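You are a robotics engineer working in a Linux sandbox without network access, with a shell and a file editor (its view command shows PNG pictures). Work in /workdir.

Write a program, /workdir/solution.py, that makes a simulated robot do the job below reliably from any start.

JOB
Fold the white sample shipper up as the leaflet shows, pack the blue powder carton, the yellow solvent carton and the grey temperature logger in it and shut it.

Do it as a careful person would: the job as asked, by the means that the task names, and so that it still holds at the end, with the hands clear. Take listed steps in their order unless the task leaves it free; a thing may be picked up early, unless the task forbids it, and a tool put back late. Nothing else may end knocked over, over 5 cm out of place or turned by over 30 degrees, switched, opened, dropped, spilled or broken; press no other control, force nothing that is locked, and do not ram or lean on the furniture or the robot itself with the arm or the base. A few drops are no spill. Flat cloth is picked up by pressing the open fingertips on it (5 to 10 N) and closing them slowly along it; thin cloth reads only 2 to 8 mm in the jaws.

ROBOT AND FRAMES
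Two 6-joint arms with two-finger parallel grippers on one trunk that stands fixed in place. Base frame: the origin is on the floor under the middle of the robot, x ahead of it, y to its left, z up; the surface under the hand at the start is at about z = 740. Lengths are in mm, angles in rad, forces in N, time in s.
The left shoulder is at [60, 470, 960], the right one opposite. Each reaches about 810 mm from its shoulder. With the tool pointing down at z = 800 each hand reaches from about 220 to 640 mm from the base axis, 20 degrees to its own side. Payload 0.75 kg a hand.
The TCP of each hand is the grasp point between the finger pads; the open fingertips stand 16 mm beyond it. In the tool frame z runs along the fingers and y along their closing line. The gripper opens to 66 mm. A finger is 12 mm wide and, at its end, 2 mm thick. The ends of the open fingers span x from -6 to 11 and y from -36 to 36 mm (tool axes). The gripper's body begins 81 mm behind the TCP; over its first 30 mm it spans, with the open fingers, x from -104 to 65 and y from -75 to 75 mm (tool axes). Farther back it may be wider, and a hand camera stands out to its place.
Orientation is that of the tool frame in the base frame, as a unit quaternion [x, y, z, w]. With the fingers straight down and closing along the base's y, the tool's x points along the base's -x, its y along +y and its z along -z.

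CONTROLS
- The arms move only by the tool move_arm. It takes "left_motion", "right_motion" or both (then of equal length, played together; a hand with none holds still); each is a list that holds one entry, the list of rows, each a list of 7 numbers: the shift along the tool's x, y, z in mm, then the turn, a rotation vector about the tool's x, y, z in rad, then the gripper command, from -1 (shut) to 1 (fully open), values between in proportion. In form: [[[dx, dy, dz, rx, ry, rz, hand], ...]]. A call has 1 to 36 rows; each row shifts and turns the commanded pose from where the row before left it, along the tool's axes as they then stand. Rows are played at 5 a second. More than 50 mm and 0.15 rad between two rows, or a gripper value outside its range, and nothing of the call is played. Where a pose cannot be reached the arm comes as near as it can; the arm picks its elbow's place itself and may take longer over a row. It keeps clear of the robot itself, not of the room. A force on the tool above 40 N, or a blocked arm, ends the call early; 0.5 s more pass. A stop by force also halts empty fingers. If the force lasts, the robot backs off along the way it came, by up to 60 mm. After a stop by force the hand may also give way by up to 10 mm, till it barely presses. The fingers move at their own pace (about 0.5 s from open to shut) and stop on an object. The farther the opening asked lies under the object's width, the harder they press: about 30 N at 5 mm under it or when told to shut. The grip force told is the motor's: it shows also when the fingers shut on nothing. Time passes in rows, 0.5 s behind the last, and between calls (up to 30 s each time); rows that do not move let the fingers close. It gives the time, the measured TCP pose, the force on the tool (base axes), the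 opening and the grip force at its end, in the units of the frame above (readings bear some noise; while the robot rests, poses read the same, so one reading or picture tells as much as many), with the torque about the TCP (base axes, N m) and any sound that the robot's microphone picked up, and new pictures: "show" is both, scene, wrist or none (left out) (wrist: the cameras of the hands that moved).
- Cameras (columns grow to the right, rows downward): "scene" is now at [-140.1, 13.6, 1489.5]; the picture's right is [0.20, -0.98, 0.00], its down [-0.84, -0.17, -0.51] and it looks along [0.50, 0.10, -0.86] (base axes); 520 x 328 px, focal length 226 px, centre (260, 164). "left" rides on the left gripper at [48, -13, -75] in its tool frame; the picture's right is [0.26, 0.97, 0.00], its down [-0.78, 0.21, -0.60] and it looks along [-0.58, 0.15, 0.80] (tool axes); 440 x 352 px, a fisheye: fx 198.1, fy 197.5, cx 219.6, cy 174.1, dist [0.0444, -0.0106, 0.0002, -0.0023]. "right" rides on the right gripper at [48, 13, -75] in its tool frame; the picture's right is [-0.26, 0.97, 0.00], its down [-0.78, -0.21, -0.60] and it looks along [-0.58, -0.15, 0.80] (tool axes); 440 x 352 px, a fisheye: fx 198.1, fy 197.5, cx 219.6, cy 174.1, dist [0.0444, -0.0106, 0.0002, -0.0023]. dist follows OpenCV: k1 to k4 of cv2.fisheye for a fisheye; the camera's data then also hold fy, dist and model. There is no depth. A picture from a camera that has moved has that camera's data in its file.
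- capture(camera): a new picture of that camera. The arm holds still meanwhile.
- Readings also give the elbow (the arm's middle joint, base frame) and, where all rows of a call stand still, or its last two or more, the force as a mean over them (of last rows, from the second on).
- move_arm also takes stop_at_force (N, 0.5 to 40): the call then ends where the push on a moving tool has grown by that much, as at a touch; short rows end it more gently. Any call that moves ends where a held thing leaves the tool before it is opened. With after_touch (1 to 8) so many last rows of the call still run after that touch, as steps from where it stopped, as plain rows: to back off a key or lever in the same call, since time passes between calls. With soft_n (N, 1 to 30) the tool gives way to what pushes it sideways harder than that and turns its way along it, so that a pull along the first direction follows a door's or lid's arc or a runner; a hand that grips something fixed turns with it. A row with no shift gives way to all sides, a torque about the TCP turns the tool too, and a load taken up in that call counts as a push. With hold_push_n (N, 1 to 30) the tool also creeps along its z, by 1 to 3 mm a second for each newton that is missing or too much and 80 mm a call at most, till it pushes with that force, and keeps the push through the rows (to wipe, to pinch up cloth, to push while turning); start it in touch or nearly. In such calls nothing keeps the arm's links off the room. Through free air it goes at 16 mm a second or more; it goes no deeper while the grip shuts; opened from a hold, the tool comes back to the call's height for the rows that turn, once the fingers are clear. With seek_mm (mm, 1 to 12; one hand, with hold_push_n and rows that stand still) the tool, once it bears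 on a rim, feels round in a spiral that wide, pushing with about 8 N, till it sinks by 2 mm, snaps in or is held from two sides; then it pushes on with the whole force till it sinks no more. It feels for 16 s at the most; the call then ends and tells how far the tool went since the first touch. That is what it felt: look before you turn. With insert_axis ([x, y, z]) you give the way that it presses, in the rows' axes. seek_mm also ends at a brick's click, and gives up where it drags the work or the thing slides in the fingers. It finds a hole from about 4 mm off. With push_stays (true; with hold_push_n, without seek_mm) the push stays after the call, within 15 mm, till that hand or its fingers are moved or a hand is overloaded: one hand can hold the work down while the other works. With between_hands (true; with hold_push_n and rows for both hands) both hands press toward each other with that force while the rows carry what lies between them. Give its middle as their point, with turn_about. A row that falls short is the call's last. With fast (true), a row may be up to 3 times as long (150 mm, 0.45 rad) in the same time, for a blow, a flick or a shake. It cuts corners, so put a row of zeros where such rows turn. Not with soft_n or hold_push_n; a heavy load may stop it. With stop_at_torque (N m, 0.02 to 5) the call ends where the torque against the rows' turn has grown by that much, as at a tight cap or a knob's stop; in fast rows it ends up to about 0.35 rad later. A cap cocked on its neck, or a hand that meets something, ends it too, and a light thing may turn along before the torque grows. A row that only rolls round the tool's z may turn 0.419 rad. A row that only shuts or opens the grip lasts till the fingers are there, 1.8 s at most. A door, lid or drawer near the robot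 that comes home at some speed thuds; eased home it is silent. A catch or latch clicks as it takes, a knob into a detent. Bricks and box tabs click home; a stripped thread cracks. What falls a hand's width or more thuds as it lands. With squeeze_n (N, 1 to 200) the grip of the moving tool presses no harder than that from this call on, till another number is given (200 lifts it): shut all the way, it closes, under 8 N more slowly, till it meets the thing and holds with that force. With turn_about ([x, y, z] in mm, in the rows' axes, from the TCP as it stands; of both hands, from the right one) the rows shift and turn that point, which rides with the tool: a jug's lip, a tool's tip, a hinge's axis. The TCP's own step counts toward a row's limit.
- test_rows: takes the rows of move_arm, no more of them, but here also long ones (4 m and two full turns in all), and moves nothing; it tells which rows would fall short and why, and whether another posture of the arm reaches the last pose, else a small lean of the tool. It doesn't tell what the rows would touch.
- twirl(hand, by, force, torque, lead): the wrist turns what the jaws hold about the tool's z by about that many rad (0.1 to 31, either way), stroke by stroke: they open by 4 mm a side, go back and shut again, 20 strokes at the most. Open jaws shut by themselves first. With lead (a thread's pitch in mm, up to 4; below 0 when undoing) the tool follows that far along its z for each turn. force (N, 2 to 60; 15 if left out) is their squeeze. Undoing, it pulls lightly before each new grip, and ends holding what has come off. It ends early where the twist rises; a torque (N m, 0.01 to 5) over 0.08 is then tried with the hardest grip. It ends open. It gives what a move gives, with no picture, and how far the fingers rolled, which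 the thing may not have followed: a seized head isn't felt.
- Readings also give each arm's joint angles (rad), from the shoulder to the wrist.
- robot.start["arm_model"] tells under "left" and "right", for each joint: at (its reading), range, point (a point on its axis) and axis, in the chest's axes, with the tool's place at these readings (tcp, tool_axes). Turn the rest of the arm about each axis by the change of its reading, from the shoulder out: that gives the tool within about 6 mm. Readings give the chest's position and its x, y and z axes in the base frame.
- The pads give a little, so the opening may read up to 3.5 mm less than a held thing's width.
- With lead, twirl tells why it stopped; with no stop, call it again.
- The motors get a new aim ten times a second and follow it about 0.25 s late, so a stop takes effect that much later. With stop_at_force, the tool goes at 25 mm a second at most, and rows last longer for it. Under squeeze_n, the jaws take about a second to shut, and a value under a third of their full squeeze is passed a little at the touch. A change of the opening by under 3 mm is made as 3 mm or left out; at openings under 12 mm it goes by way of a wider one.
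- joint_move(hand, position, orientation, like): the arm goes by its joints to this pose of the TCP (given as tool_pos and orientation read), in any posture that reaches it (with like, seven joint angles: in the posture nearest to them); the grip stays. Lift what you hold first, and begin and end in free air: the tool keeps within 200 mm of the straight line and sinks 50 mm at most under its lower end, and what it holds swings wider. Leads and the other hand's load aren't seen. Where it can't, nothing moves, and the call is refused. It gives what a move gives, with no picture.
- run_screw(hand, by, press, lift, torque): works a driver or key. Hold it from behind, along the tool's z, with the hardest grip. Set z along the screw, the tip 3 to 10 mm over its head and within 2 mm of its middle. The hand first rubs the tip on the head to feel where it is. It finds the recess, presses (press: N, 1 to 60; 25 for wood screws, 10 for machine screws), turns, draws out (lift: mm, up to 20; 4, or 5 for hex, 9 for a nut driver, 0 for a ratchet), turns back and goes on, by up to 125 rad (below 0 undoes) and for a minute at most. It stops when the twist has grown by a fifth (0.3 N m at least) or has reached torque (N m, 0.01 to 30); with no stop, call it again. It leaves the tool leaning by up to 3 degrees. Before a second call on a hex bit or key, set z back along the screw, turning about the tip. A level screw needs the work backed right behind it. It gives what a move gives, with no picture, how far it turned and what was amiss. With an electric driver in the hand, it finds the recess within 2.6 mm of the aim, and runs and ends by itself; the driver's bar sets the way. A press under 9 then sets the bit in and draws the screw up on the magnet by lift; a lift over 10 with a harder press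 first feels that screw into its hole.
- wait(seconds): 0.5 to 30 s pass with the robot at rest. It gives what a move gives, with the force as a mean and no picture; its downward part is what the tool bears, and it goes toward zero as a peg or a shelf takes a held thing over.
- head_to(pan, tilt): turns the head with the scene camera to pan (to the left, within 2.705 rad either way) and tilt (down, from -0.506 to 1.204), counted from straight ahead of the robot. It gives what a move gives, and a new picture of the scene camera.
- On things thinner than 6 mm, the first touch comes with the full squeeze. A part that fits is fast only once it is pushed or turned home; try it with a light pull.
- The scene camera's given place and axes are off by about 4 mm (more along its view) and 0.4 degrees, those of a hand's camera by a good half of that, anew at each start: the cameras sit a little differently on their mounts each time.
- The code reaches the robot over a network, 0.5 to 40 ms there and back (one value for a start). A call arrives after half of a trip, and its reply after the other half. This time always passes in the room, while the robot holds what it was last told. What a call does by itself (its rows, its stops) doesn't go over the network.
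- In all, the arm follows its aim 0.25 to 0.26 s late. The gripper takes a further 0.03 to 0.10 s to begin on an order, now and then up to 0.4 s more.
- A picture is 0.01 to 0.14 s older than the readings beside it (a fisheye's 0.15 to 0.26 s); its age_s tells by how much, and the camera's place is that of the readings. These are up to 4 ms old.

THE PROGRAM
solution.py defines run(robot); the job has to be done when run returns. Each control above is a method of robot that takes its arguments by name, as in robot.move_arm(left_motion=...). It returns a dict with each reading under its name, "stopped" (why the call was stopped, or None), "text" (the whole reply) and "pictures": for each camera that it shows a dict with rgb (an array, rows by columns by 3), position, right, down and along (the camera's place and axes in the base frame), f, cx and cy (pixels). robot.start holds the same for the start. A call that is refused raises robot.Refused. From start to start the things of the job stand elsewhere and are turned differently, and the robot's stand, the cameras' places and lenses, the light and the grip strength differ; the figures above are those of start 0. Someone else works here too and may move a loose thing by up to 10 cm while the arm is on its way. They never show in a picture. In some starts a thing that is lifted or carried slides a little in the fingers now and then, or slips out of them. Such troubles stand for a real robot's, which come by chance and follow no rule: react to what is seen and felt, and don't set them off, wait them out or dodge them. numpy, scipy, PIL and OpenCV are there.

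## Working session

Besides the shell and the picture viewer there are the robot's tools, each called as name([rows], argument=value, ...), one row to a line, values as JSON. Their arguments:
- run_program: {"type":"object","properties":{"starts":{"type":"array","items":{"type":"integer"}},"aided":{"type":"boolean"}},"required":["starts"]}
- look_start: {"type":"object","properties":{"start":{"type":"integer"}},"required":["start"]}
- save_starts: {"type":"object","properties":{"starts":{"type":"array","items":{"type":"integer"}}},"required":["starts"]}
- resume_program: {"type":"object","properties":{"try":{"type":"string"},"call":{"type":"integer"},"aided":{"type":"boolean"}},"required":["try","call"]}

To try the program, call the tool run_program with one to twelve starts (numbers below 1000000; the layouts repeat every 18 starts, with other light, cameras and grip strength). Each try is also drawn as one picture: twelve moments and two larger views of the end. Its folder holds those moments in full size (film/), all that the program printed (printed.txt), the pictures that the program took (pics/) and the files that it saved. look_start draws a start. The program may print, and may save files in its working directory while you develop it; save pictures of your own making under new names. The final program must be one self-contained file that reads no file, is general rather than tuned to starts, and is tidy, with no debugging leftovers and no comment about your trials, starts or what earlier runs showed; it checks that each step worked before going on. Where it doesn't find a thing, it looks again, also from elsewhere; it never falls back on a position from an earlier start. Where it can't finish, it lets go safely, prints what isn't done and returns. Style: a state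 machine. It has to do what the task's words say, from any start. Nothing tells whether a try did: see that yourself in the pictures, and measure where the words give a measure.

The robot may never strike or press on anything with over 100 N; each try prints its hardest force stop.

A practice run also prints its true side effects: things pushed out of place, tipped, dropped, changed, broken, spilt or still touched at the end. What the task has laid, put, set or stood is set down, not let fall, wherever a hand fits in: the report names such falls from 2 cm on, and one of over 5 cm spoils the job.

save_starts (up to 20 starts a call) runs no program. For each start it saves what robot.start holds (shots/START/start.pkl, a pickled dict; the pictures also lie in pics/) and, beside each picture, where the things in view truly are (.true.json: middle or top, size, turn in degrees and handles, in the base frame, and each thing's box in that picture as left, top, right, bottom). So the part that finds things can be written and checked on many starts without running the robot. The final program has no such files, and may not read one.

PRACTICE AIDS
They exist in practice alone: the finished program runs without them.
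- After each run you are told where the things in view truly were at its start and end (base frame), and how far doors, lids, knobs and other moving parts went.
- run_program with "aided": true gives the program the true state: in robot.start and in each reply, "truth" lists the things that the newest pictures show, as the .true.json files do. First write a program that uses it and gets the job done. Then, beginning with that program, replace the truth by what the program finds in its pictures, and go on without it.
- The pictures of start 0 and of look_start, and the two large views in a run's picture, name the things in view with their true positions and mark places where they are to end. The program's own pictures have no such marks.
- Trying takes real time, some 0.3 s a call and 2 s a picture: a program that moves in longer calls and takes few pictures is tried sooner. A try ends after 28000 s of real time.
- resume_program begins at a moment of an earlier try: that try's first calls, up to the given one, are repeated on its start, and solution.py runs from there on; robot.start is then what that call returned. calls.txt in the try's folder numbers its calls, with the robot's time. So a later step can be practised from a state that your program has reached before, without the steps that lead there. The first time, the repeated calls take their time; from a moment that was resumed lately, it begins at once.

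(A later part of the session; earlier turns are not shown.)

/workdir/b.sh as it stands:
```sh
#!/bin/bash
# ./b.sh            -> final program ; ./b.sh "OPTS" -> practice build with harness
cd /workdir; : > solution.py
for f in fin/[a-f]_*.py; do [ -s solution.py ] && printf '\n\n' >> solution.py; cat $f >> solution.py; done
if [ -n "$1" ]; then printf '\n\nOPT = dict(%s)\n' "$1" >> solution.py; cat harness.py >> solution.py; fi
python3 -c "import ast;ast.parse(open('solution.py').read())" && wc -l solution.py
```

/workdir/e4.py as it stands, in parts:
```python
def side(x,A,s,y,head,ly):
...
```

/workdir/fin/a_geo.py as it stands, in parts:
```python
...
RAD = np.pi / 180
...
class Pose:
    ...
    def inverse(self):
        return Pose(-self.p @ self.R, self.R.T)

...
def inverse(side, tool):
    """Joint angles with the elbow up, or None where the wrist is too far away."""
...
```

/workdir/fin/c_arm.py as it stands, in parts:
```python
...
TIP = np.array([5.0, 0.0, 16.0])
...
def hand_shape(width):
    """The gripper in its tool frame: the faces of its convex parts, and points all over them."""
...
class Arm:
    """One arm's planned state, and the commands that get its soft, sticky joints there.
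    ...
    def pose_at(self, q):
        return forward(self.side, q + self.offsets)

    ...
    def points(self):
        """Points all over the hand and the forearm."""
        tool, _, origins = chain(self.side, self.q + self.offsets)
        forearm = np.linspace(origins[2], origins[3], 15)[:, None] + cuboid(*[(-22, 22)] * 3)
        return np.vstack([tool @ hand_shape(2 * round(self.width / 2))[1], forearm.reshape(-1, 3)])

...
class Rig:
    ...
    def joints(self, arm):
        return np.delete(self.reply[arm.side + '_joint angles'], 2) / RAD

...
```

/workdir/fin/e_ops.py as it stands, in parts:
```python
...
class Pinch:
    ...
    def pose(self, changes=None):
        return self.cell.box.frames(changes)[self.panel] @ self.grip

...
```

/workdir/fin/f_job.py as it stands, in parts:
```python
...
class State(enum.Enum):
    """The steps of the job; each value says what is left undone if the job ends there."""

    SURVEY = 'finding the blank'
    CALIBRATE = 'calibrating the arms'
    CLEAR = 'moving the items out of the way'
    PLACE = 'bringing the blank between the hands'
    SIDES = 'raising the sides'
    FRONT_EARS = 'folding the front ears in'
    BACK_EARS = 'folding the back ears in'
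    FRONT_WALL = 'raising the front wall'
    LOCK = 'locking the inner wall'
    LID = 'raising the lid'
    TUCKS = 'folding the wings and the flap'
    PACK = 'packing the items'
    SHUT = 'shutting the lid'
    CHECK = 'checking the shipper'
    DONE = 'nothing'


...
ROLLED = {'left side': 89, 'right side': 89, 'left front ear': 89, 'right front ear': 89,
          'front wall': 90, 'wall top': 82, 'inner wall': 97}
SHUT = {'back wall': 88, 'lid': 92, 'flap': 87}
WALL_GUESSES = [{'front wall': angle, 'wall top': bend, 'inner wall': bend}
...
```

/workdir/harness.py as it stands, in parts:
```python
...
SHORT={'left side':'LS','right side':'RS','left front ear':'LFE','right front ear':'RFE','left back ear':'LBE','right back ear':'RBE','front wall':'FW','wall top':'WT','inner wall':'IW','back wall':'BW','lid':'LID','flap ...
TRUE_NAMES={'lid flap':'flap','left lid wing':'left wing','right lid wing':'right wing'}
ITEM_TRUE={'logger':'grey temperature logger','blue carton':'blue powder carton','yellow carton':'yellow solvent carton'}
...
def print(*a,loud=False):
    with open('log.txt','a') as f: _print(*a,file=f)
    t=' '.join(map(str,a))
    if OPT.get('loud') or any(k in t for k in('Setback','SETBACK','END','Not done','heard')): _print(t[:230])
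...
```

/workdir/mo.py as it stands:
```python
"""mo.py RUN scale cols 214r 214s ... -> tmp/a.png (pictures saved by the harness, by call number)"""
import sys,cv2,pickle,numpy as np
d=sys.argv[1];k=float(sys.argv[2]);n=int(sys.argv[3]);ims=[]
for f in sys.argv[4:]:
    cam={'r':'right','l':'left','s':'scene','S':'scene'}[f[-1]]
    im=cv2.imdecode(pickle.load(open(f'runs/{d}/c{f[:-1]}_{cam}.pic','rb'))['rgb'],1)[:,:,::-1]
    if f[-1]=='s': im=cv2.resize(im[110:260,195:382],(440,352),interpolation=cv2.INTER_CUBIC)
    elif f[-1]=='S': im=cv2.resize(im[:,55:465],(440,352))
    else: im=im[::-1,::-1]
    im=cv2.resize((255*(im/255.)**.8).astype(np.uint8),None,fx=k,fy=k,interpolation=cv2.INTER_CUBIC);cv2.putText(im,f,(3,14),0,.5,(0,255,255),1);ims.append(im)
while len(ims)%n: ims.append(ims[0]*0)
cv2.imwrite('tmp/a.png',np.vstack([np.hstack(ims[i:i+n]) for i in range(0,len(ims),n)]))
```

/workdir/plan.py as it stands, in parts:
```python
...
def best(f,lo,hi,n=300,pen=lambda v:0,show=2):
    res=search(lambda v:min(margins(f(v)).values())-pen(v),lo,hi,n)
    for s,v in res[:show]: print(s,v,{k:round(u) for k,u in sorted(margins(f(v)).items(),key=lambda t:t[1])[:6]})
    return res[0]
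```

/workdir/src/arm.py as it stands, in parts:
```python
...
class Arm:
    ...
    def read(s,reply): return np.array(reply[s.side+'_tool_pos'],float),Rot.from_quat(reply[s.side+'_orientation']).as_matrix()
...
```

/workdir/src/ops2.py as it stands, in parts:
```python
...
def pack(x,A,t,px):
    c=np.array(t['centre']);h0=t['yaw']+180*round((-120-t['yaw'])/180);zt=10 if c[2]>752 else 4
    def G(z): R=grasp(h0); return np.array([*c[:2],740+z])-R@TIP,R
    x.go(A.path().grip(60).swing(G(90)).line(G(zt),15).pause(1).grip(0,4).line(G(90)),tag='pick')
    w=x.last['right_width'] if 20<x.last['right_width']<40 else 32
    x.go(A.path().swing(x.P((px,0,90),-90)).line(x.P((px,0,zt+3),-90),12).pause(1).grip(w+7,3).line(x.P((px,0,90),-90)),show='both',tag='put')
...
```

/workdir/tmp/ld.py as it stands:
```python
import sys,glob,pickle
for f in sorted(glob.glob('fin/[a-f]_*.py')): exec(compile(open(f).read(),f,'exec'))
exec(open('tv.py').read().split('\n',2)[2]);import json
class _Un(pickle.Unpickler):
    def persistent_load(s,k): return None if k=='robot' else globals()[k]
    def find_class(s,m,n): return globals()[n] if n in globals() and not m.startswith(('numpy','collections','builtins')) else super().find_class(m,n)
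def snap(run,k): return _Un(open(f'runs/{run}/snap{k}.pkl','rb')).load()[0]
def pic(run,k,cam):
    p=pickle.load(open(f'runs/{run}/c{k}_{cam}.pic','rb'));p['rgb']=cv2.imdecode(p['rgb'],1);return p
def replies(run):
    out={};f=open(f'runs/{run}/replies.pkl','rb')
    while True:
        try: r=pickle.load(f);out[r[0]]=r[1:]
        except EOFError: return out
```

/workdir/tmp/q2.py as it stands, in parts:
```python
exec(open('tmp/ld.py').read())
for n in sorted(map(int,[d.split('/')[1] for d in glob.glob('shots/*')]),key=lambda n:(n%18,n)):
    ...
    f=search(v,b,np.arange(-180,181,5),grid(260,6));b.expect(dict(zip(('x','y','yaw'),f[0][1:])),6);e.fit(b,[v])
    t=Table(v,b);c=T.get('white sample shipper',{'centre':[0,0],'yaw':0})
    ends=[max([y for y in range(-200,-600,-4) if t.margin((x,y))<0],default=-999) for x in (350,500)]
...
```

```bash
cd /workdir && cat > tmp/rp.py <<'EOF'
import sys
exec(open('tmp/ld.py').read())
np.set_printoptions(precision=0,suppress=True,linewidth=200)
run,a,b=sys.argv[1],int(sys.argv[2]),int(sys.argv[3])
R=replies(run);job=snap(run,a)
SH={'back wall':'BW','lid':'LID','lid flap':'FL','wall top':'WT','front wall':'FW','left lid wing':'LW','right lid wing':'RW'}
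for k in range(a+1,b+1):
    name,w,kw,r,tr=R[k]
    s=''
    for t in tr or []:
        if t['name']=='white sample shipper': s+=f" at {np.array(t['centre'])} {t['yaw']:.0f} tilt{t['tilt']}"
        if 'now' in t and t['name'][21:] in SH: s+=f" {SH[t['name'][21:]]}{t['now']:.0f}"
    o=''
    for arm in job.rig.arms:
        if arm.side+'_motion' in kw:
            q=np.delete(r[arm.side+'_joint angles'],2)/RAD
            o+=f" {arm.side[0]}{len(kw[arm.side+'_motion'][0])} {job.box.pose.inverse()@(arm.pose_at(q)@TIP)} F{np.array(r[arm.side+'_contact_force'])} w{r[arm.side+'_width']}"
    print(k,name,w,o,s)
EOF
python3 tmp/rp.py 047_start3 222 234; python3 tmp/rp.py 047_start10 232 243;  python3 tmp/rp.py 047_start4 233 244; python3 tmp/rp.py 047_start13 251 262
```

```text
223 move_arm shut  l18 [ -2. 233.  86.] F[-6.  2.  4.] w0.0 r18 [  1. -65.  93.] F[-6. -4.  5.] w0.0  at [387. -28. 741.] 1 tilt0 WT83 FL58 FW89 LID0 RW89 LW88
224 move_arm shut  r8 [  2. -55.  47.] F[-5. -2. 20.] w0.0  at [387. -28. 742.] 1 tilt0 WT83 FW89 FL58 LID0 RW89 BW39
225 move_arm shut  l26 [-2. 41. 55.] F[-5.  8.  7.] w55.5  at [387. -28. 741.] 1 tilt0 WT84 FW89 LID55 BW91 FL58 RW89 LW88
226 move_arm shut  r7 [  2. -95.  57.] F[ 7.  5. -8.] w0.0  at [387. -72. 746.] 1 tilt5 WT84 FW89 BW79 LID37 RW89 LW88 FL58
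227 move_arm shut  l5 [-2. 42. 45.] F[-6.  7.  6.] w54.9  at [387. -73. 746.] 1 tilt5 WT84 FW89 BW81 LID36 RW89 FL58 LW88
228 move_arm shut  r14 [ 13. -61.  65.] F[ -8. -32.   9.] w0.0  at [399. -44. 751.] 0 tilt9 WT84 FL66 FW91 BW91 LID62 RW89 LW88
229 move_arm shut  l5 [ 3. 39. 42.] F[-7. 12. 12.] w55.0 r5 [  1. -46.  49.] F[ 3. -1.  3.] w0.0  at [390. -52. 741.] -3 tilt0 WT84 FL124 BW91 FW89 LID52 RW89 LW88
230 move_arm shut  r22 [  3. -46.  44.] F[ 0. -4.  5.] w0.0  at [393. -65. 741.] -2 tilt0 BW81 WT84 FL146 LID51 FW89 RW89 LW88
231 move_arm shut.lift_off  l5 [-1. 75. 85.] F[ 7. -7. -5.] w55.0  at [390. -73. 741.] 1 tilt0 LID32 WT84 FW89 FL80 BW51 RW89
232 move_arm shut.lift_off  r5 [  3. -58. 106.] F[ 8.  8. -3.] w0.0  at [390. -73. 741.] 1 tilt0 LID32 FL80 WT84 RW89 BW50 LW88 FW89
233 move_arm shut.withdraw  l12 [-97. 481. 245.] F[ 7. -0.  2.] w55.0 r12 [ -99. -420.  243.] F[8. 2. 1.] w0.0  at [390. -73. 741.] 1 tilt0 WT84 FW89
234 wait check.wait   at [390. -73. 741.] 1 tilt0 WT84 FW89
233 move_arm shut  l18 [  1. 230.  84.] F[-4.  2.  5.] w0.0 r18 [  0. -63.  93.] F[-7. -6.  4.] w0.0  at [378. -33. 741.] 0 tilt0 WT87 FL60 FW89 LID0 RW87 LW88
234 move_arm shut  r8 [  1. -55.  48.] F[ 0. -0. 18.] w0.0  at [378. -33. 742.] 0 tilt0 WT87 FW89 FL60 LID0 RW87 BW39
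235 move_arm shut  l26 [ 0. 41. 54.] F[-5.  8.  7.] w55.7  at [378. -34. 741.] 0 tilt0 WT88 FW89 LID55 BW91 FL60 RW87 LW88
236 move_arm shut  r7 [  4. -94.  55.] F[ 7.  4. -9.] w0.0  at [380. -76. 745.] 0 tilt4 WT88 FW89 BW80 LID35 RW87 LW88 FL60
237 move_arm shut  l5 [-1. 40. 42.] F[-7.  8.  6.] w55.4  at [380. -77. 746.] 0 tilt4 WT88 FW89 BW83 LID34 RW87 FL60 LW88
238 move_arm shut  r14 [ 15. -61.  64.] F[-10. -34.   8.] w0.0  at [394. -50. 751.] -2 tilt9 WT88 FL70 FW91 BW91 LID62 RW87 LW88
239 move_arm shut  l5 [ 6. 38. 42.] F[-7. 13. 10.] w55.4 r5 [  3. -47.  50.] F[ 1. -5.  4.] w0.0  at [384. -56. 741.] -5 tilt0 WT88 FL122 BW91 FW89 LID53 RW87 LW88
240 move_arm shut  r22 [  2. -46.  44.] F[ 2. -2.  5.] w0.0  at [385. -70. 741.] -5 tilt0 BW84 WT88 LID46 FL146 FW89 LW88 RW87
241 move_arm shut.lift_off  l5 [ 0. 72. 84.] F[ 8. -8. -6.] w55.4  at [381. -80. 741.] -2 tilt0 LID33 WT88 FW89 FL81 BW50 LW88
242 move_arm shut.lift_off  r5 [  3. -57. 106.] F[ 9.  8. -4.] w0.0  at [381. -80. 741.] -2 tilt0 LID33 FL80 WT88 LW88 BW50 RW87 FW89
243 move_arm shut.withdraw  l12 [-100.  481.  243.] F[ 9. -0.  2.] w55.4 r12 [ -87. -416.  244.] F[9. 2. 1.] w0.0  at [381. -80. 741.] -2 tilt0 WT88 FW89
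234 move_arm shut  l18 [  4. 230.  86.] F[1. 1. 4.] w0.0 r18 [  0. -64.  91.] F[-7. -6.  4.] w0.0  at [384. -26. 741.] 1 tilt0 WT87 FL57 FW89 LID0 RW88 LW87
235 move_arm shut  r8 [  1. -53.  47.] F[-2. -2. 20.] w0.0  at [384. -26. 741.] 1 tilt0 WT88 FW89 FL57 LID0 RW88 BW40
236 move_arm shut  l26 [ 1. 41. 55.] F[-7.  8.  8.] w54.9  at [383. -26. 741.] 1 tilt0 WT92 FW89 LID55 BW91 FL57 RW88 LW87
237 move_arm shut  r7 [  1. -92.  56.] F[ 7.  5. -8.] w0.0  at [383. -26. 741.] 1 tilt0 LID57 BW91 WT92 FW89 FL57 RW88 LW87
238 move_arm shut  l5 [-1. 39. 47.] F[-6.  7.  7.] w54.9  at [383. -26. 741.] 1 tilt0 BW91 LID64 WT92 FL57 FW89 RW88 LW87
239 move_arm shut  r14 [  2. -42.  70.] F[ -6. -14.   5.] w0.0  at [384. -26. 741.] 1 tilt0 FL100 BW84 WT92 LID74 FW89 RW88 LW87
240 move_arm shut  l5 [ 3. 40. 38.] F[-8. 12.  8.] w55.2 r5 [ -0. -46.  49.] F[-5. -6.  4.] w0.0  at [384. -26. 741.] 1 tilt0 WT92 FL100 BW86 FW89 LID82 RW88 LW87
241 move_arm shut  r22 [ -2. -39.  45.] F[1. 1. 5.] w0.0  at [383. -29. 741.] 1 tilt0 WT92 BW87 FL85 FW89 LID94 RW88 LW87
242 move_arm shut.lift_off  l5 [ 3. 73. 86.] F[ 8. -9. -5.] w54.6  at [383. -29. 741.] 1 tilt0 WT92 FL85 FW89 LID94 BW87 RW88 LW87
243 move_arm shut.lift_off  r5 [  0. -55. 104.] F[ 9.  9. -5.] w0.0  at [383. -29. 741.] 1 tilt0 WT92 BW87 FL85 FW89 LID94 RW88 LW87
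244 move_arm shut.withdraw  l12 [-96. 476. 246.] F[ 9. -2.  3.] w54.6 r12 [ -98. -420.  243.] F[8. 1. 1.] w0.0  at [383. -29. 741.] 1 tilt0 WT92 FW89 FL85
252 move_arm shut  l18 [  1. 228.  83.] F[-6.  2.  5.] w0.0 r18 [  0. -65.  94.] F[-7. -5.  5.] w0.0  at [382. -31. 741.] -1 tilt0 WT90 FL57 FW89 LID1 RW88 LW88
253 move_arm shut  r8 [  2. -56.  48.] F[-1. -0. 19.] w0.0  at [382. -32. 742.] -1 tilt1 WT90 FW89 FL57 LID1 RW88 BW42
254 move_arm shut  l26 [ 1. 39. 53.] F[-7. 10.  7.] w55.5  at [382. -32. 741.] -1 tilt0 WT90 FW89 LID58 FL57 BW91 RW88 LW88
255 move_arm shut  r7 [  3. -92.  59.] F[ 8.  5. -8.] w0.0  at [382. -33. 741.] -1 tilt0 LID58 BW91 WT90 FL57 FW89 RW88 LW88
256 move_arm shut  l5 [ 1. 37. 47.] F[-6.  9.  7.] w55.5  at [382. -34. 741.] -1 tilt0 BW91 LID65 FL57 WT90 FW89 RW88 LW88
257 move_arm shut  r14 [  3. -43.  71.] F[ -8. -14.   5.] w0.0  at [383. -35. 741.] -1 tilt0 FL109 BW84 WT90 LID74 FW89 RW88 LW88
258 move_arm shut  l5 [ 4. 38. 37.] F[-8. 13.  9.] w55.9 r5 [  4. -47.  52.] F[ 2. -4.  3.] w0.0  at [384. -35. 741.] -1 tilt0 FL111 WT90 BW86 FW89 LID82 RW88 LW88
259 move_arm shut  r22 [  1. -39.  49.] F[2. 2. 6.] w0.0  at [382. -39. 741.] -1 tilt0 BW87 WT90 FL87 LID92 FW89 RW88 LW88
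260 move_arm shut.lift_off  l5 [ 1. 68. 84.] F[ 8. -7. -6.] w54.8  at [382. -39. 741.] -1 tilt0 WT90 FL87 FW89 LID92 BW87 RW88 LW88
261 move_arm shut.lift_off  r5 [  1. -57. 107.] F[ 9.  9. -4.] w0.0  at [382. -39. 741.] -1 tilt0 WT90 BW87 FL87 LID93 FW89 RW88 LW88
262 move_arm shut.withdraw  l12 [-103.  475.  243.] F[ 8. -2.  2.] w54.8 r12 [ -95. -422.  248.] F[10.  1.  3.] w0.0  at [382. -39. 741.] -1 tilt0 WT90 FW89 FL87
```

```bash
cd /workdir && cat dry2.py; python3 dry2.py 2>&1 | tail -40; ./b.sh "stop='CHECK', resume='047_start3/snap222', show=['shut'], split=2, setbacks=0, loud=True"
```

```text
"""dry run of fin/ against a fake robot: reach and clearance margins per step.  usage: dry2.py [x of P1] [seed for offsets]"""
import sys,inspect,pickle,glob
for f in sorted(glob.glob('fin/[a-f]_*.py')): exec(compile(open(f).read(),f,'exec'))
np.set_printoptions(precision=1,suppress=True,linewidth=200,legacy='1.25')
class Fake:
    Refused=KeyError
    start=pickle.load(open('shots/2/start.pkl','rb'))
M={}
def caller():
    names=[];f=sys._getframe(2)
    while f: names.append(f.f_code.co_name);f=f.f_back
    names=[n for n in names if n not in('play2','worst','trial')]
    names=[n for n in names if n not in('<genexpr>','<module>','look','<lambda>','main')]
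    return '.'.join(names[::-1][:3])
def play(self,*paths,show='none',**o):
    n=max(len(p.steps) for p in paths);key=caller();m=M.setdefault(key,dict(rows=0));m['rows']+=n
    def put(k,v): m[k]=min(m.get(k,999),v)
    B=J.box.points();B=B[B[:,2]>747]
    for steps in zip(*(p.pause(n-len(p.steps)).steps for p in paths)):
        for p,(q,w,f,l) in zip(paths,steps):
            a=p.arm;a.q,a.width,a.force=q,w,f;s=a.side[0]
            for j in (1,2,4,5): put(f'{s}q{j+1}',min(q[j]-JOINT_LOW[j],JOINT_HIGH[j]-q[j])*(2 if j!=1 else 4)+10)
            T=a.pose_at(q);faces,own=hand_shape(2*round(w/2));P=T@own
            put(s+'plate',np.maximum(P[:,0]-PLATE_EDGE,P[:,2]-PLATE_TOP).min());put(s+'low',P[own[:,2]<-50,2].min()-TABLE)
            L=T.inverse()@B
            put(s+'box',min((L@E[:,:3].T+E[:,3]).max(1).min(initial=99) for E in faces[2:]))
            if J.items and 'pack' not in key: put(s+'item',min(((T.inverse()@np.vstack([i.points() for i in J.items.values()]))@E[:,:3].T+E[:,3]).max(1).min() for E in faces))
        a,b=self.arms;T=a.pose_at(a.q);L=T.inverse()@b.points()
        put('hands',min((L@E[:,:3].T+E[:,3]).max(1).min() for E in hand_shape(2*round(a.width/2))[0]))
    return dict(pictures={})
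def play2(self,*p,**k): self.clicks+=1;return play(self,*p,**k)
Rig.play=play2
Rig.wait=lambda s,t:None
Rig.tool=lambda s,a:a.pose_at(a.q)
def opening(s,a):
    return {'check':2,'gripped':31,'tip':46,'turn_over':46}.get(sys._getframe(1).f_code.co_name,8.5)
Rig.opening=opening
def track(s,views,guesses=({},),slack=4):
    g=list(guesses);k=list(g[0])
    if k: s.box.expect(g[2] if g[0][k[0]]==0 and 'side' in k[0] else g[0],1)
    if 'ears' not in caller() and 'fold' in caller() and 'back wall' in s.box.state: s.box.state['back wall']=42
    if NOISE and not s.holding_tray and caller().endswith('stroke'):
        for k,d in (('x',5),('y',5),('yaw',3)): s.box.state[k]+=rng.uniform(-d,d)
Workcell.track=track
Workcell.look=lambda s,*p:(s.rig.play(*(q.pause(3) for q in p)),collections.defaultdict(int))[1]
Workcell.find_box=Workcell.feel=Workcell.find_items=lambda *a:None
Workcell.overview=lambda *a:None
Workcell.calibrate=lambda s,n:None
match_item=lambda *a:1
Workcell.inspect=lambda *a:None
def main(back=590,seed=0,first='slide',quiet=False):
    global J,NOISE,rng
    NOISE=seed>0;rng=np.random.default_rng(seed);M.clear()
    J=Job(Fake());J.rig.clicks=2
    for a in J.rig.arms: a.offsets=rng.normal(size=6)*NOISE;a.q=a.solve(a.rest)
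    J.table=type('T',(),dict(back=back,wall=cuboid([back],range(20,500,10),range(740,1000,20)),margin=lambda s,p:99))()
    J.box.expect(dict(x=431,y=225,yaw=100),1)
    for k,n in enumerate(SLOTS): J.items[n]=make_item(n);J.items[n].state.update(x=310+80*k,y=-244)
    try:
        for f in (J.place,J.sides,J.front_ears,J.back_ears,J.front_wall,J.lock,J.lid,J.tucks,J.tucks,J.tucks,J.pack,J.pack,J.pack,J.shut): f()
    except Setback as e:
        import traceback;print('FAILED',e,[(f.name,f.lineno) for f in traceback.extract_tb(e.__traceback__)[2:6]])
    for k,m in M.items():
        low={a:round(v) for a,v in m.items() if a!='rows' and v<(12 if quiet else 25)}
        if low or not quiet: print(k,m['rows'],low)
    print('rows',sum(m['rows'] for m in M.values()))
if __name__=='__main__': main(*map(int,sys.argv[1:3]),quiet=len(sys.argv)>3)
sides.work 55 {}
sides.work.bite 28 {}
sides.work.lift 42 {'hands': 23}
sides.work.turn_over 62 {'lq5': 22, 'lplate': 21, 'hands': 18}
sides.lift_off 10 {}
sides.withdraw 29 {}
front_ears.slide.stroke 73 {'rbox': 18}
front_ears.slide.withdraw 12 {}
front_ears.hold_down 26 {}
front_ears.ears.take 51 {'rplate': 24}
front_ears.ears.fold 90 {'rplate': 25, 'hands': 22}
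front_ears.lift_off 5 {}
front_ears.withdraw 14 {}
back_ears.slide.stroke 44 {'rbox': 24}
back_ears.slide.withdraw 15 {}
back_ears.hold_down 24 {}
back_ears.ears.take 51 {'lplate': 24}
back_ears.ears.fold 90 {'lplate': 25}
back_ears.lift_off 5 {}
back_ears.withdraw 14 {}
lid.move_tray 39 {}
lid 34 {}
lid.take 22 {}
lid.fold 38 {'lbox': 9}
lid.fold.release 8 {}
tucks 21 {}
tucks.move_tray 29 {}
tucks.take 51 {}
tucks.fold 71 {'lbox': 14, 'hands': 20}
tucks.fold.release 16 {}
tucks.let_tray_go 7 {}
tucks.press_rim 29 {}
tucks.press_rim.lift_off 5 {}
tucks.withdraw 13 {}
pack.run 219 {'rbox': 15}
pack.withdraw 48 {}
shut 105 {'ritem': 21, 'llow': 19, 'lbox': -11, 'litem': 19}
shut.lift_off 10 {'lbox': -10, 'litem': 19, 'ritem': 21}
shut.withdraw 12 {}
rows 1769
2019 solution.py
```

resume_program(try="047_start3", call=222, aided=true)

```text
start 3: the program ran to its end; ended at 784 s after 66 calls; force stops 0; side effects: none; picture: runs/048_start3/film.png
truly, at the start (base frame, mm): white sample shipper middle [472.0, 174.0, 741.0], turned 70.0 degrees; blue powder carton middle [359.0, -209.0, 755.0], turned 82.0 degrees; white sample shipper inside top [470.0, 175.0, 743.0], turned 70.0 degrees; yellow solvent carton middle [327.0, -8.0, 755.0], turned -170.0 degrees; grey temperature logger middle [524.0, -60.0, 749.0], turned -137.0 degrees; white sample shipper left lid wing middle [289.0, 136.0, 741.0], turned to 0.0 degrees (shut 90.0, open 0.0); white sample shipper left back ear middle [360.0, 100.0, 741.0], turned to 0.0 degrees (shut 90.0, open 0.0); white sample shipper lid middle [325.0, 227.0, 741.0], turned to -0.0 degrees (shut 90.0, open 0.0); white sample shipper back wall middle [396.0, 201.0, 741.0], turned to -0.0 degrees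 (shut 90.0, open 0.0); white sample shipper lid flap middle [258.0, 251.0, 741.0], turned to 0.0 degrees (shut 90.0, open 0.0); white sample shipper left side middle [436.0, 72.0, 741.0], turned to 0.0 degrees (shut 90.0, open 0.0); white sample shipper right lid wing middle [355.0, 320.0, 741.0], turned to 0.0 degrees (shut 90.0, open 0.0); white sample shipper right back ear middle [433.0, 303.0, 741.0], turned to 0.0 degrees (shut 90.0, open 0.0); white sample shipper left front ear middle [514.0, 45.0, 741.0], turned to -0.0 degrees (shut 90.0, open 0.0); white sample shipper front wall middle [548.0, 147.0, 741.0], turned to -0.0 degrees (shut 90.0, open 0.0); white sample shipper right side middle [508.0, 276.0, 741.0], turned to 0.0 degrees (shut 90.0, open 0.0)
truly, at the end (base frame, mm): white sample shipper middle [393.0, -98.0, 741.0], turned 1.0 degrees; blue powder carton middle [344.0, -90.0, 758.0], turned 91.0 degrees; white sample shipper inside top [393.0, -97.0, 743.0], turned 1.0 degrees; yellow solvent carton middle [388.0, -88.0, 758.0], turned 91.0 degrees; grey temperature logger middle [443.0, -86.0, 752.0], turned 98.0 degrees; white sample shipper wall top middle [394.0, -154.0, 785.0], turned to 86.0 degrees (shut 90.0, open 0.0); white sample shipper front wall middle [394.0, -158.0, 763.0], turned to 89.3 degrees (shut 90.0, open 0.0); white sample shipper inner wall middle [394.0, -151.0, 764.0], turned to 93.0 degrees (shut 90.0, open 0.0); white sample shipper left side middle [306.0, -100.0, 763.0], turned to 89.4 degrees (shut 90.0, open 0.0)
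truly, parts that move: white sample shipper left lid wing turns from 90 (shut) to 0 (open) degrees: 0 at the start, 0 to 149.3 on the way, 87.6 at the end; white sample shipper left back ear turns from 90 (shut) to 0 (open) degrees: 0 at the start, -27.9 to 150.4 on the way, 89.1 at the end; white sample shipper lid turns from 90 (shut) to 0 (open) degrees: -0 at the start, -0.2 to 64.7 on the way, 33.4 at the end; white sample shipper back wall turns from 90 (shut) to 0 (open) degrees: -0 at the start, -1 to 91.4 on the way, 50.7 at the end; white sample shipper lid flap turns from 90 (shut) to 0 (open) degrees: 0 at the start, -12.5 to 121.5 on the way, 66.9 at the end; white sample shipper left side turns from 90 (shut) to 0 (open) degrees: 0 at the start, 0 to 146.1 on the way, 89.4 at the end; white sample shipper right lid wing turns from 90 (shut) to 0 (open) degrees: 0 at the start, 0 to 151.2 on the way, 88.7 at the end; white sample shipper right back ear turns from 90 (shut) to 0 (open) degrees: 0 at the start, -11.3 to 151 on the way, 89.4 at the end
.  9.] w54.9 r [ -0.2 -47.   53.2] F[-1. -5.  3.] w0.0 391 -53 741 -3 0 FL117 LID48
265  > shut l [ 1.8 39.1 42.2] F[-8. 11. 10.] w55.0 r [ -0.4 -46.9  49.7] F[ 1. -2.  4.] w0.0 391 -55 741 -3 0 FL122 LID50
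266  > shut r [  0.  -49.2  47.5] F[ 0. -0.  3.] w0.0 392 -55 741 -3 0
267  > shut r [  0.8 -59.4  52.1] F[ 7.  5. -9.] w0.0 392 -55 741 -3 0 FL102
268  > shut r [  1.4 -68.1  58.9] F[ 7.  5. -7.] w0.0 392 -56 741 -3 0 FL85
269  > shut r [  3.5 -63.6  76.5] F[ 0. -5. -8.] w0.0 394 -60 741 -2 0 FL92 LID38
270  > shut r [  2.2 -52.8  98. ] F[-8. -8.  1.] w0.0 393 -80 741 -1 0 FL86 LID29 BW77
271  > shut r [ -0.5 -35.4  74.6] F[-8. -8.  2.] w0.0 392 -97 741 1 0 FL67 BW60
272  > shut r [ -0.9 -36.8  63.3] F[2. 2. 3.] w0.0 392 -97 741 1 0
273  > shut r [ -1.7 -38.7  54.1] F[1. 1. 4.] w0.0 393 -97 741 1 0 FL79
274  > shut r [ -2.1 -41.5  44. ] F[-1. -0.  6.] w0.0 393 -98 741 1 0 FL94 LID33 BW58
275  > shut r [ -2.3 -41.7  43. ] F[-1. -1.  4.] w0.0 393 -98 741 1 0
276  > shut r [ -2.6 -42.   42.7] F[-2. -1.  4.] w0.0 393 -98 741 1 0
277  > shut.lift_off l [-1.  37.1 35.4] F[-4.  3.  2.] w54.8 393 -98 741 1 0
278  > shut.lift_off l [-1.1 61.8 69.9] F[ 8. -8. -5.] w54.9 393 -98 741 1 0 LID37 BW55
279  > shut.lift_off l [-0.6 75.7 84. ] F[ 7. -7. -5.] w54.9 393 -98 741 1 0
280  > shut.lift_off r [ -1.7 -41.4  42.8] F[-0.  0.  2.] w0.0 393 -98 741 1 0 FL92
281  > shut.lift_off r [  1.6 -51.1  86.3] F[ 8.  8. -4.] w0.0 393 -98 741 1 0 FL67 LID33 BW51
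282  > shut.lift_off r [  1.4 -59.4 105.9] F[ 8.  9. -4.] w0.0 393 -98 741 1 0
283  > shut.withdraw l [  7.  131.5 127.3] F[ 8. -6. -4.] w54.9 r [  11.8 -124.2  143.5] F[ 9.  7. -1.] w0.0 393 -98 741 1 0
284  > shut.withdraw l [  4. 198. 162.] F[ 9. -6. -3.] w54.9 r [  13.4 -192.7  174.7] F[ 9.  6. -2.] w0.0 393 -98 741 1 0
285  > shut.withdraw l [ -6.4 268.8 192.3] F[ 9. -4. -1.] w54.9 r [  -0.9 -258.6  199.5] F[ 9.  5. -2.] w0.0 393 -98 741 1 0
286  > shut.withdraw l [-26.3 340.9 213.6] F[ 9. -3.  0.] w54.9 r [ -26.  -318.6  218.1] F[10.  4.  0.] w0.0 393 -98 741 1 0
287  > shut.withdraw l [-58.  413.4 229.6] F[ 8. -2.  0.] w54.9 r [ -58.9 -374.8  233.3] F[9. 3. 1.] w0.0 393 -98 741 1 0
288  > shut.withdraw l [-97.2 480.5 244.4] F[ 7. -1.  1.] w54.9 r [ -99.4 -418.7  241.9] F[8. 1. 1.] w0.0 393 -98 741 1 0
== 288 CHECK t=784 real=698
halted
END t=784 real=698 at 393 -98 1 err -7 68 -1 RW89(+2) FL67(+20) RBE89(-1) LID33(+59) LS89(-1) LBE89(-0) LFE90(-9) BW51(+37) RS89(-1) LW88(+0) RFE90(-1) FW89(-0) WT86(-3) IW93(+4)
```

```bash
cd /workdir && sed -n 1,46p runs/048_start3/log.txt | cut -c1-150; python3 mo.py 048_start3 0.8 4 244r 245r 246r 247r 248r 249r 244s 248s 244l 246l 248l 249s
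```

```text
== 222 SHUT t=722 real=606
223  > shut l [-94.  433.9 220. ] F[-7.  1. -1.] w0.0 r [ -73.2 -349.2  223.9] F[-7. -2. -2.] w0.0 387 -28 741 1 0 RW89 FL58 RBE89 LS89 LBE89 LFE90 BW
224  > shut l [-87.5 388.  200. ] F[-6.  1.  0.] w0.0 r [ -51.1 -278.8  206.9] F[-8. -3. -1.] w0.0 387 -28 741 1 0
225  > shut l [-81.  346.1 185. ] F[-6.  2.  1.] w0.0 r [ -35.6 -213.4  188.5] F[-8. -4. -0.] w0.0 387 -28 741 1 0
226  > shut l [-70.1 308.1 168.8] F[-4.  2.  3.] w0.0 r [ -20.9 -154.5  166.2] F[-8. -4.  2.] w0.0 387 -28 741 1 0
227  > shut l [-53.4 278.3 154.1] F[-6.  2.  3.] w0.0 r [  -7.2 -104.7  134.9] F[-6. -5.  2.] w0.0 387 -28 741 1 0
228  > shut l [-34.2 254.  132.6] F[-7.  3.  2.] w0.0 r [ -1.6 -66.2  90.1] F[-6. -5.  3.] w0.0 387 -28 741 1 0
229  > shut l [-13.8 236.2 103.2] F[-5.  2.  3.] w0.0 r [ -0.5 -65.   90.4] F[-6. -5.  4.] w0.0 387 -28 741 1 0
230  > shut l [ -2.7 231.8  85.3] F[-4.  3.  4.] w0.0 r [ -0.2 -64.8  90.7] F[-7. -5.  4.] w0.0 387 -28 741 1 0
231  > shut l [ -2.6 231.8  85.1] F[-5.  2.  4.] w0.0 r [ -0.2 -64.8  90.7] F[-6. -5.  3.] w0.0 387 -28 741 1 0
231 shut 234-0 at 387 -28 1 err -1 -2 -1 LFE90(-9)
232  > shut r [ -0.1 -54.3  56.1] F[-7. -5.  5.] w0.0 387 -28 741 1 0
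233  > shut r [ -0.2 -53.2  49.7] F[-7. -4.  5.] w0.0 387 -28 741 1 0
234  > shut r [ -0.1 -53.1  47.5] F[-5. -2.  8.] w0.0 387 -28 742 1 0
235  > shut r [  0.7 -52.8  47.9] F[ 2.  3. 19.] w0.0 387 -28 742 1 0
236  > shut l [ -3.7 211.3  77.2] F[-6.  2.  4.] w0.0 387 -28 742 1 0
237  > shut l [ -4.1 190.2  68.7] F[-6.  4.  4.] w0.0 387 -28 742 1 0
238  > shut l [ -3.2 168.4  61.8] F[-6.  2.  5.] w0.0 387 -28 742 1 0
239  > shut l [ -3.4 147.8  54.9] F[-6.  4.  6.] w0.0 387 -28 742 1 0
240  > shut l [ -2.7 127.7  64.2] F[-2.  2. -5.] w0.0 387 -28 742 1 0 BW44 WT85 IW94
241  > shut l [ -2.1 111.7  77.6] F[-1.  2. -7.] w0.0 387 -28 742 1 1 BW56
242  > shut l [-0.9 91.2 87.3] F[-0.  2. -6.] w0.0 387 -28 742 1 1 LID3 BW69 WT87 IW92
243  > shut l [-1.6 68.3 90. ] F[-6.  8.  3.] w0.0 387 -28 742 1 1 LID4 BW83
244  > shut l [-2.6 54.2 86.7] F[-7.  9.  3.] w9.8 387 -29 743 1 1 LID12 BW91 WT90 IW89
245  > shut l [-1.5 53.5 77. ] F[-6. 10.  5.] w28.9 387 -29 743 1 2 LID21
246  > shut l [-1.7 54.  67.7] F[-7. 10.  4.] w48.9 387 -29 743 1 1 RBE90 LID32 LBE90 WT92 IW87
247  > shut l [-1.9 49.5 60.5] F[-6.  9.  6.] w54.9 387 -29 742 1 1 LID44
248  > shut l [-2.3 43.7 52.1] F[-5.  9.  6.] w55.0 387 -29 742 1 0 LID56
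249  > shut r [  1.  -53.8  47.2] F[-8. -6.  4.] w0.0 387 -29 741 1 0
250  > shut r [ -0.5 -59.4  50.3] F[  8.   7. -10.] w0.0 386 -36 743 1 1
251  > shut r [  0.5 -77.8  53.9] F[ 7.  6. -9.] w0.0 387 -57 745 1 3 LID45 BW86
252  > shut r [  1.7 -94.4  57.2] F[ 9.  5. -8.] w0.0 388 -74 746 0 5 LID36 BW78
253  > shut l [-4.3 42.  45.4] F[-7.  7.  4.] w54.8 387 -76 747 1 5
254  > shut l [-4.9 42.4 42.9] F[-7.  8.  5.] w54.8 387 -76 747 1 5
255  > shut l [-4.9 42.4 42.9] F[-7.  7.  4.] w54.8 387 -76 747 1 5
256  > shut r [  2.3 -70.8  92. ] F[-0. -6. -5.] w0.0 390 -72 767 0 26 LID49 BW91 WT86
257  > shut r [  5.  -68.   88.5] F[ -7. -14.   6.] w0.0 392 -67 765 0 24 LID56 IW93
258  > shut r [  5.5 -66.4  78.2] F[ -7. -15.   8.] w0.0 392 -58 759 0 17 LID65
259  > shut r [  8.2 -63.6  76.9] F[ -8. -25.  12.] w0.0 395 -55 758 0 16 FW91
260  > shut r [  9.9 -63.   72.4] F[ -7. -28.  12.] w0.0 397 -52 755 0 14 FL61
261  > shut r [ 12.3 -62.3  67.4] F[ -7. -29.   9.] w0.0 399 -48 752 0 11 FL64 LID62
262  > shut r [ 13.8 -60.9  64.7] F[ -8. -33.   9.] w0.0 401 -46 751 0 10 FL67
263  > shut l [ 0.7 42.8 43.1] F[-5. 10.  8.] w54.8 r [  1.4 -47.4  59.8] F[-6. -8.  4.] w0.0 392 -52 741 -3 0 FL110 LID46 FW89
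264  > shut l [ 0.8 40.8 41.8] F[-6. 12.  9.] w54.9 r [ -0.2 -47.   53.2] F[-1. -5.  3.] w0.0 391 -53 741 -3 0 FL117 LID48
265  > shut l [ 1.8 39.1 42.2] F[-8. 11. 10.] w55.0 r [ -0.4 -46.9  49.7] F[ 1. -2.  4.] w0.0 391 -55 741 -3 0 FL122 LID50
266  > shut r [  0.  -49.2  47.5] F[ 0. -0.  3.] w0.0 392 -55 741 -3 0Traceback (most recent call last):
  File "/workdir/mo.py", line 6, in <module>
    im=cv2.imdecode(pickle.load(open(f'runs/{d}/c{f[:-1]}_{cam}.pic','rb'))['rgb'],1)[:,:,::-1]
                                ~~~~^^^^^^^^^^^^^^^^^^^^^^^^^^^^^^^^^^^^^^
FileNotFoundError: [Errno 2] No such file or directory: 'runs/048_start3/c244_right.pic'
```

View /workdir/tmp/a.png

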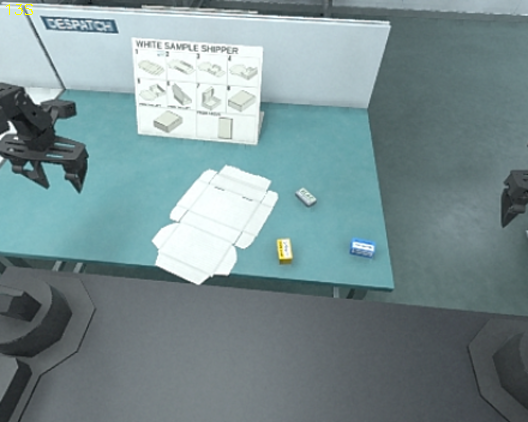

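```bash
cd /workdir && python3 mo.py 048_start3 0.8 4 249r 250r 251r 252r 244l 246l 248l 253l 245s 248s 250s 252s
```

```text
(no output)
```

View /workdir/tmp/a.png

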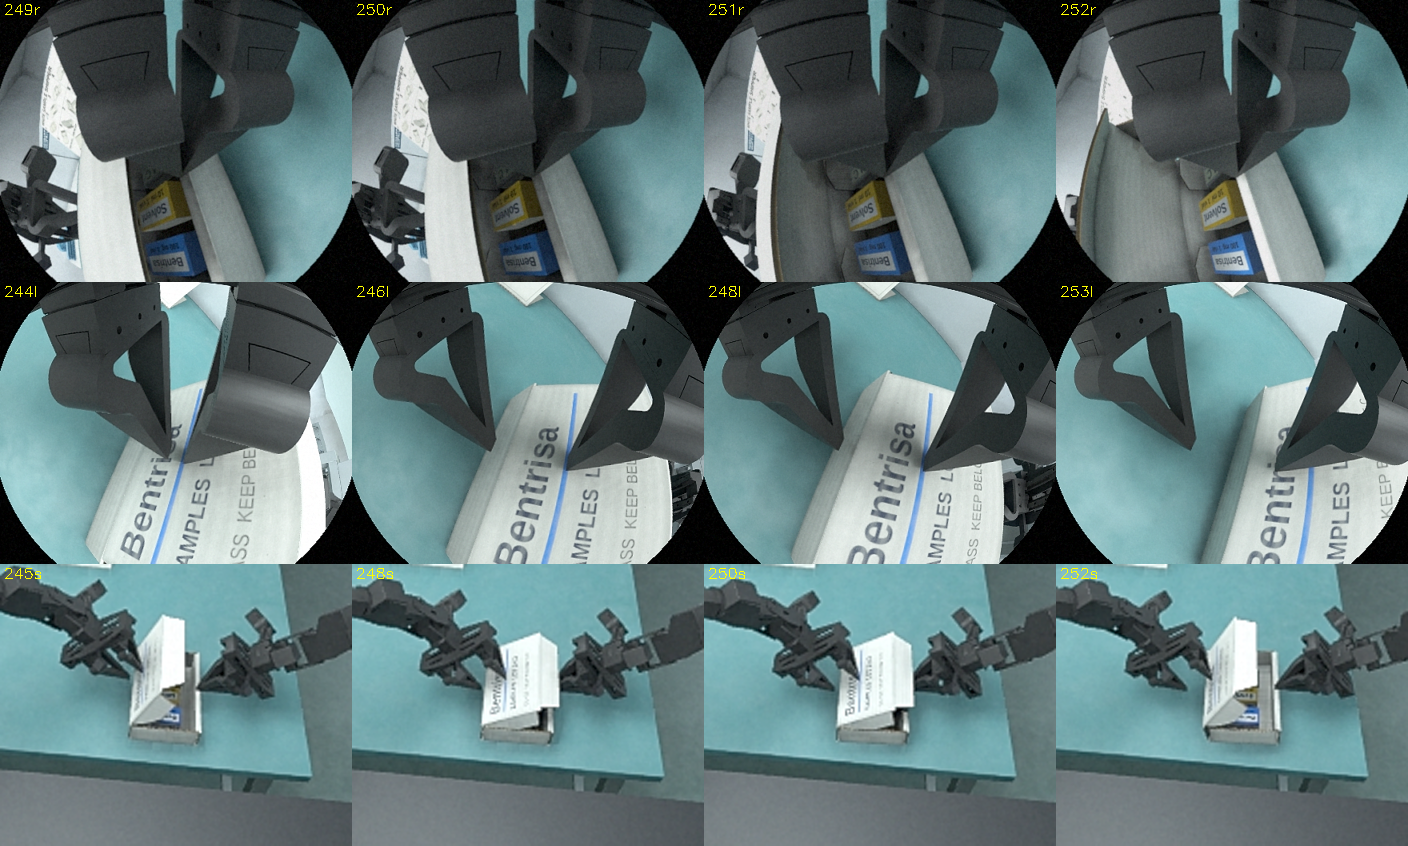

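```bash
cd /workdir && cat > tmp/hh.py <<'EOF'
exec(open('tmp/ld.py').read())
np.set_printoptions(precision=1,suppress=True,linewidth=200)
names=['f+','f-','rail','body','d405','fish']
def gap(qa,qb,wa,wb):
    A,B=Arm('left'),Arm('right');A.q,B.q,A.width,B.width=qa,qb,wa,wb
    out=[]
    for a,b in((A,B),(B,A)):
        T=a.pose_at(a.q);P=b.points();L=T.inverse()@P
        g=[(L@E[:,:3].T+E[:,3]).max(1) for E in hand_shape(2*round(a.width/2))[0]]
        k=int(np.argmin([x.min() for x in g]));i=g[k].argmin()
        out.append(f"{a.side}.{names[k]} {g[k].min():.0f} other-at {b.pose_at(b.q).inverse()@P[i]}")
    return out
R=replies('047_start12')
for k in (219,237,255):
    name,w,kw,r,tr=R[k]
    q=[np.delete(r[s+'_joint angles'],2)/RAD for s in('left','right')]
    print(k,gap(*q,r['left_width'],r['right_width']),[l for l in r['text'].splitlines() if 'reach' in l])
j=snap('047_start12',216);print(j.left.offsets,j.right.offsets)
import glob
for run in sorted(glob.glob('runs/047*')):
    R=replies(run[5:]);best={}
    for k,(name,w,kw,r,tr) in R.items():
        if 'left_joint angles' not in r: continue
        q=[np.delete(r[s+'_joint angles'],2)/RAD for s in('left','right')]
        g=gap(*q,r['left_width'],r['right_width']);v=min(float(x.split()[1]) for x in g)
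        if v<30 and v<best.get(w,(99,))[0]: best[w]=(v,g[0].split()[0],g[1].split()[0])
    print(run,best)
EOF
python3 tmp/hh.py
```

```text
219 ['left.d405 10 other-at [  22.   28. -170.]', 'right.body 12 other-at [-104.   -22.  -113.9]'] ['left hand out of reach, approached as far as the arm can: row 21 (row 21: the arm would meet the other arm; short by 4.0 mm and 0.105 rad)']
237 ['left.d405 2 other-at [  29.6    3.9 -223.4]', 'right.body 11 other-at [-86.7 -22.  -97. ]'] ['left hand out of reach, approached as far as the arm can: row 24 (row 24: the arm would meet the other arm; short by 4.0 mm and 0.105 rad)']
255 ['left.rail 10 other-at [  22.   28. -185.]', 'right.body 10 other-at [  -5.6  -75.  -103. ]'] ['left hand out of reach, approached as far as the arm can: row 15 (row 15: the arm would meet the other arm; short by 3.0 mm and 0.105 rad)']
[-1.3 -0.7  0.9  2.2  1.   0.1] [-0.7 -0.2 -0.1  3.2 -0.   1. ]
runs/047_start10 {'sides.work.lift': (17.0, 'left.rail', 'right.rail'), 'sides.work.turn_over': (23.0, 'left.rail', 'right.rail'), 'work.turn_over.wait': (22.0, 'left.rail', 'right.rail'), 'front_ears.ears.fold': (24.0, 'left.d405', 'right.d405'), 'ears.fold.wait': (24.0, 'left.d405', 'right.d405'), 'front_wall.rock': (17.0, 'left.rail', 'right.rail'), 'front_wall': (21.0, 'left.fish', 'right.rail'), 'tucks.fold': (15.0, 'left.d405', 'right.body'), 'tucks.fold.wait': (15.0, 'left.d405', 'right.body')}
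runs/047_start12 {'sides.work.bite': (27.0, 'left.rail', 'right.rail'), 'sides.work.lift': (14.0, 'left.rail', 'right.rail'), 'sides.work.turn_over': (16.0, 'left.rail', 'right.rail'), 'work.turn_over.wait': (15.0, 'left.rail', 'right.rail'), 'front_ears.slide.stroke': (29.0, 'left.rail', 'right.rail'), 'front_ears.ears.fold': (15.0, 'left.d405', 'right.d405'), 'ears.fold.wait': (16.0, 'left.d405', 'right.d405'), 'back_ears.ears.fold': (26.0, 'left.d405', 'right.rail'), 'front_wall.rock': (22.0, 'left.rail', 'right.rail'), 'front_wall': (13.0, 'left.fish', 'right.rail'), 'tucks.fold': (2.0, 'left.d405', 'right.body'), 'recover.let_go.regain': (11.0, 'left.d405', 'right.body'), 'let_go.regain.settle': (10.0, 'left.d405', 'right.body')}
runs/047_start13 {'sides.work.lift': (27.0, 'left.rail', 'right.rail'), 'sides.work.turn_over': (23.0, 'left.rail', 'right.rail'), 'work.turn_over.wait': (22.0, 'left.rail', 'right.rail'), 'front_ears.ears.fold': (26.0, 'left.d405', 'right.d405'), 'ears.fold.wait': (28.0, 'left.d405', 'right.d405'), 'front_wall.rock': (15.0, 'left.rail', 'right.rail'), 'front_wall': (25.0, 'left.fish', 'right.rail'), 'tucks.fold': (26.0, 'left.d405', 'right.body'), 'tucks.fold.wait': (26.0, 'left.d405', 'right.body')}
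runs/047_start3 {'sides.work.bite': (28.0, 'left.rail', 'right.rail'), 'sides.work.lift': (9.0, 'left.rail', 'right.rail'), 'sides.work.turn_over': (14.0, 'left.rail', 'right.rail'), 'work.turn_over.wait': (12.0, 'left.rail', 'right.rail'), 'ears.fold.wait': (26.0, 'left.d405', 'right.rail'), 'back_ears.ears.fold': (26.0, 'left.d405', 'right.rail'), 'front_wall.rock': (18.0, 'left.rail', 'right.rail'), 'front_wall': (21.0, 'left.fish', 'right.rail'), 'tucks.fold': (20.0, 'left.d405', 'right.body'), 'tucks.fold.wait': (19.0, 'left.d405', 'right.body'), 'shut': (29.0, 'left.rail', 'right.rail')}
runs/047_start4 {'sides.work.bite': (29.0, 'left.rail', 'right.rail'), 'sides.work.lift': (21.0, 'left.rail', 'right.rail'), 'sides.work.turn_over': (14.0, 'left.rail', 'right.rail'), 'work.turn_over.wait': (13.0, 'left.rail', 'right.rail'), 'front_ears.ears.fold': (20.0, 'left.d405', 'right.d405'), 'ears.fold.wait': (20.0, 'left.d405', 'right.d405'), 'back_ears.ears.fold': (28.0, 'left.d405', 'right.rail'), 'front_wall.rock': (16.0, 'left.rail', 'right.rail'), 'front_wall': (14.0, 'left.fish', 'right.rail'), 'tucks.fold': (14.0, 'left.d405', 'right.body'), 'tucks.fold.wait': (14.0, 'left.d405', 'right.body')}
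runs/047_start8 {'sides.work.lift': (20.0, 'left.rail', 'right.rail'), 'sides.work.turn_over': (15.0, 'left.rail', 'right.rail'), 'work.turn_over.wait': (13.0, 'left.rail', 'right.rail'), 'sides.work.bite': (29.0, 'left.rail', 'right.rail'), 'front_ears.ears.fold': (27.0, 'left.d405', 'right.d405'), 'ears.fold.wait': (27.0, 'left.d405', 'right.d405'), 'back_ears.ears.fold': (27.0, 'left.d405', 'right.rail'), 'front_wall.rock': (20.0, 'left.rail', 'right.rail'), 'front_wall': (22.0, 'left.fish', 'right.rail'), 'tucks.fold': (19.0, 'left.d405', 'right.body'), 'tucks.fold.wait': (18.0, 'left.d405', 'right.body')}
```

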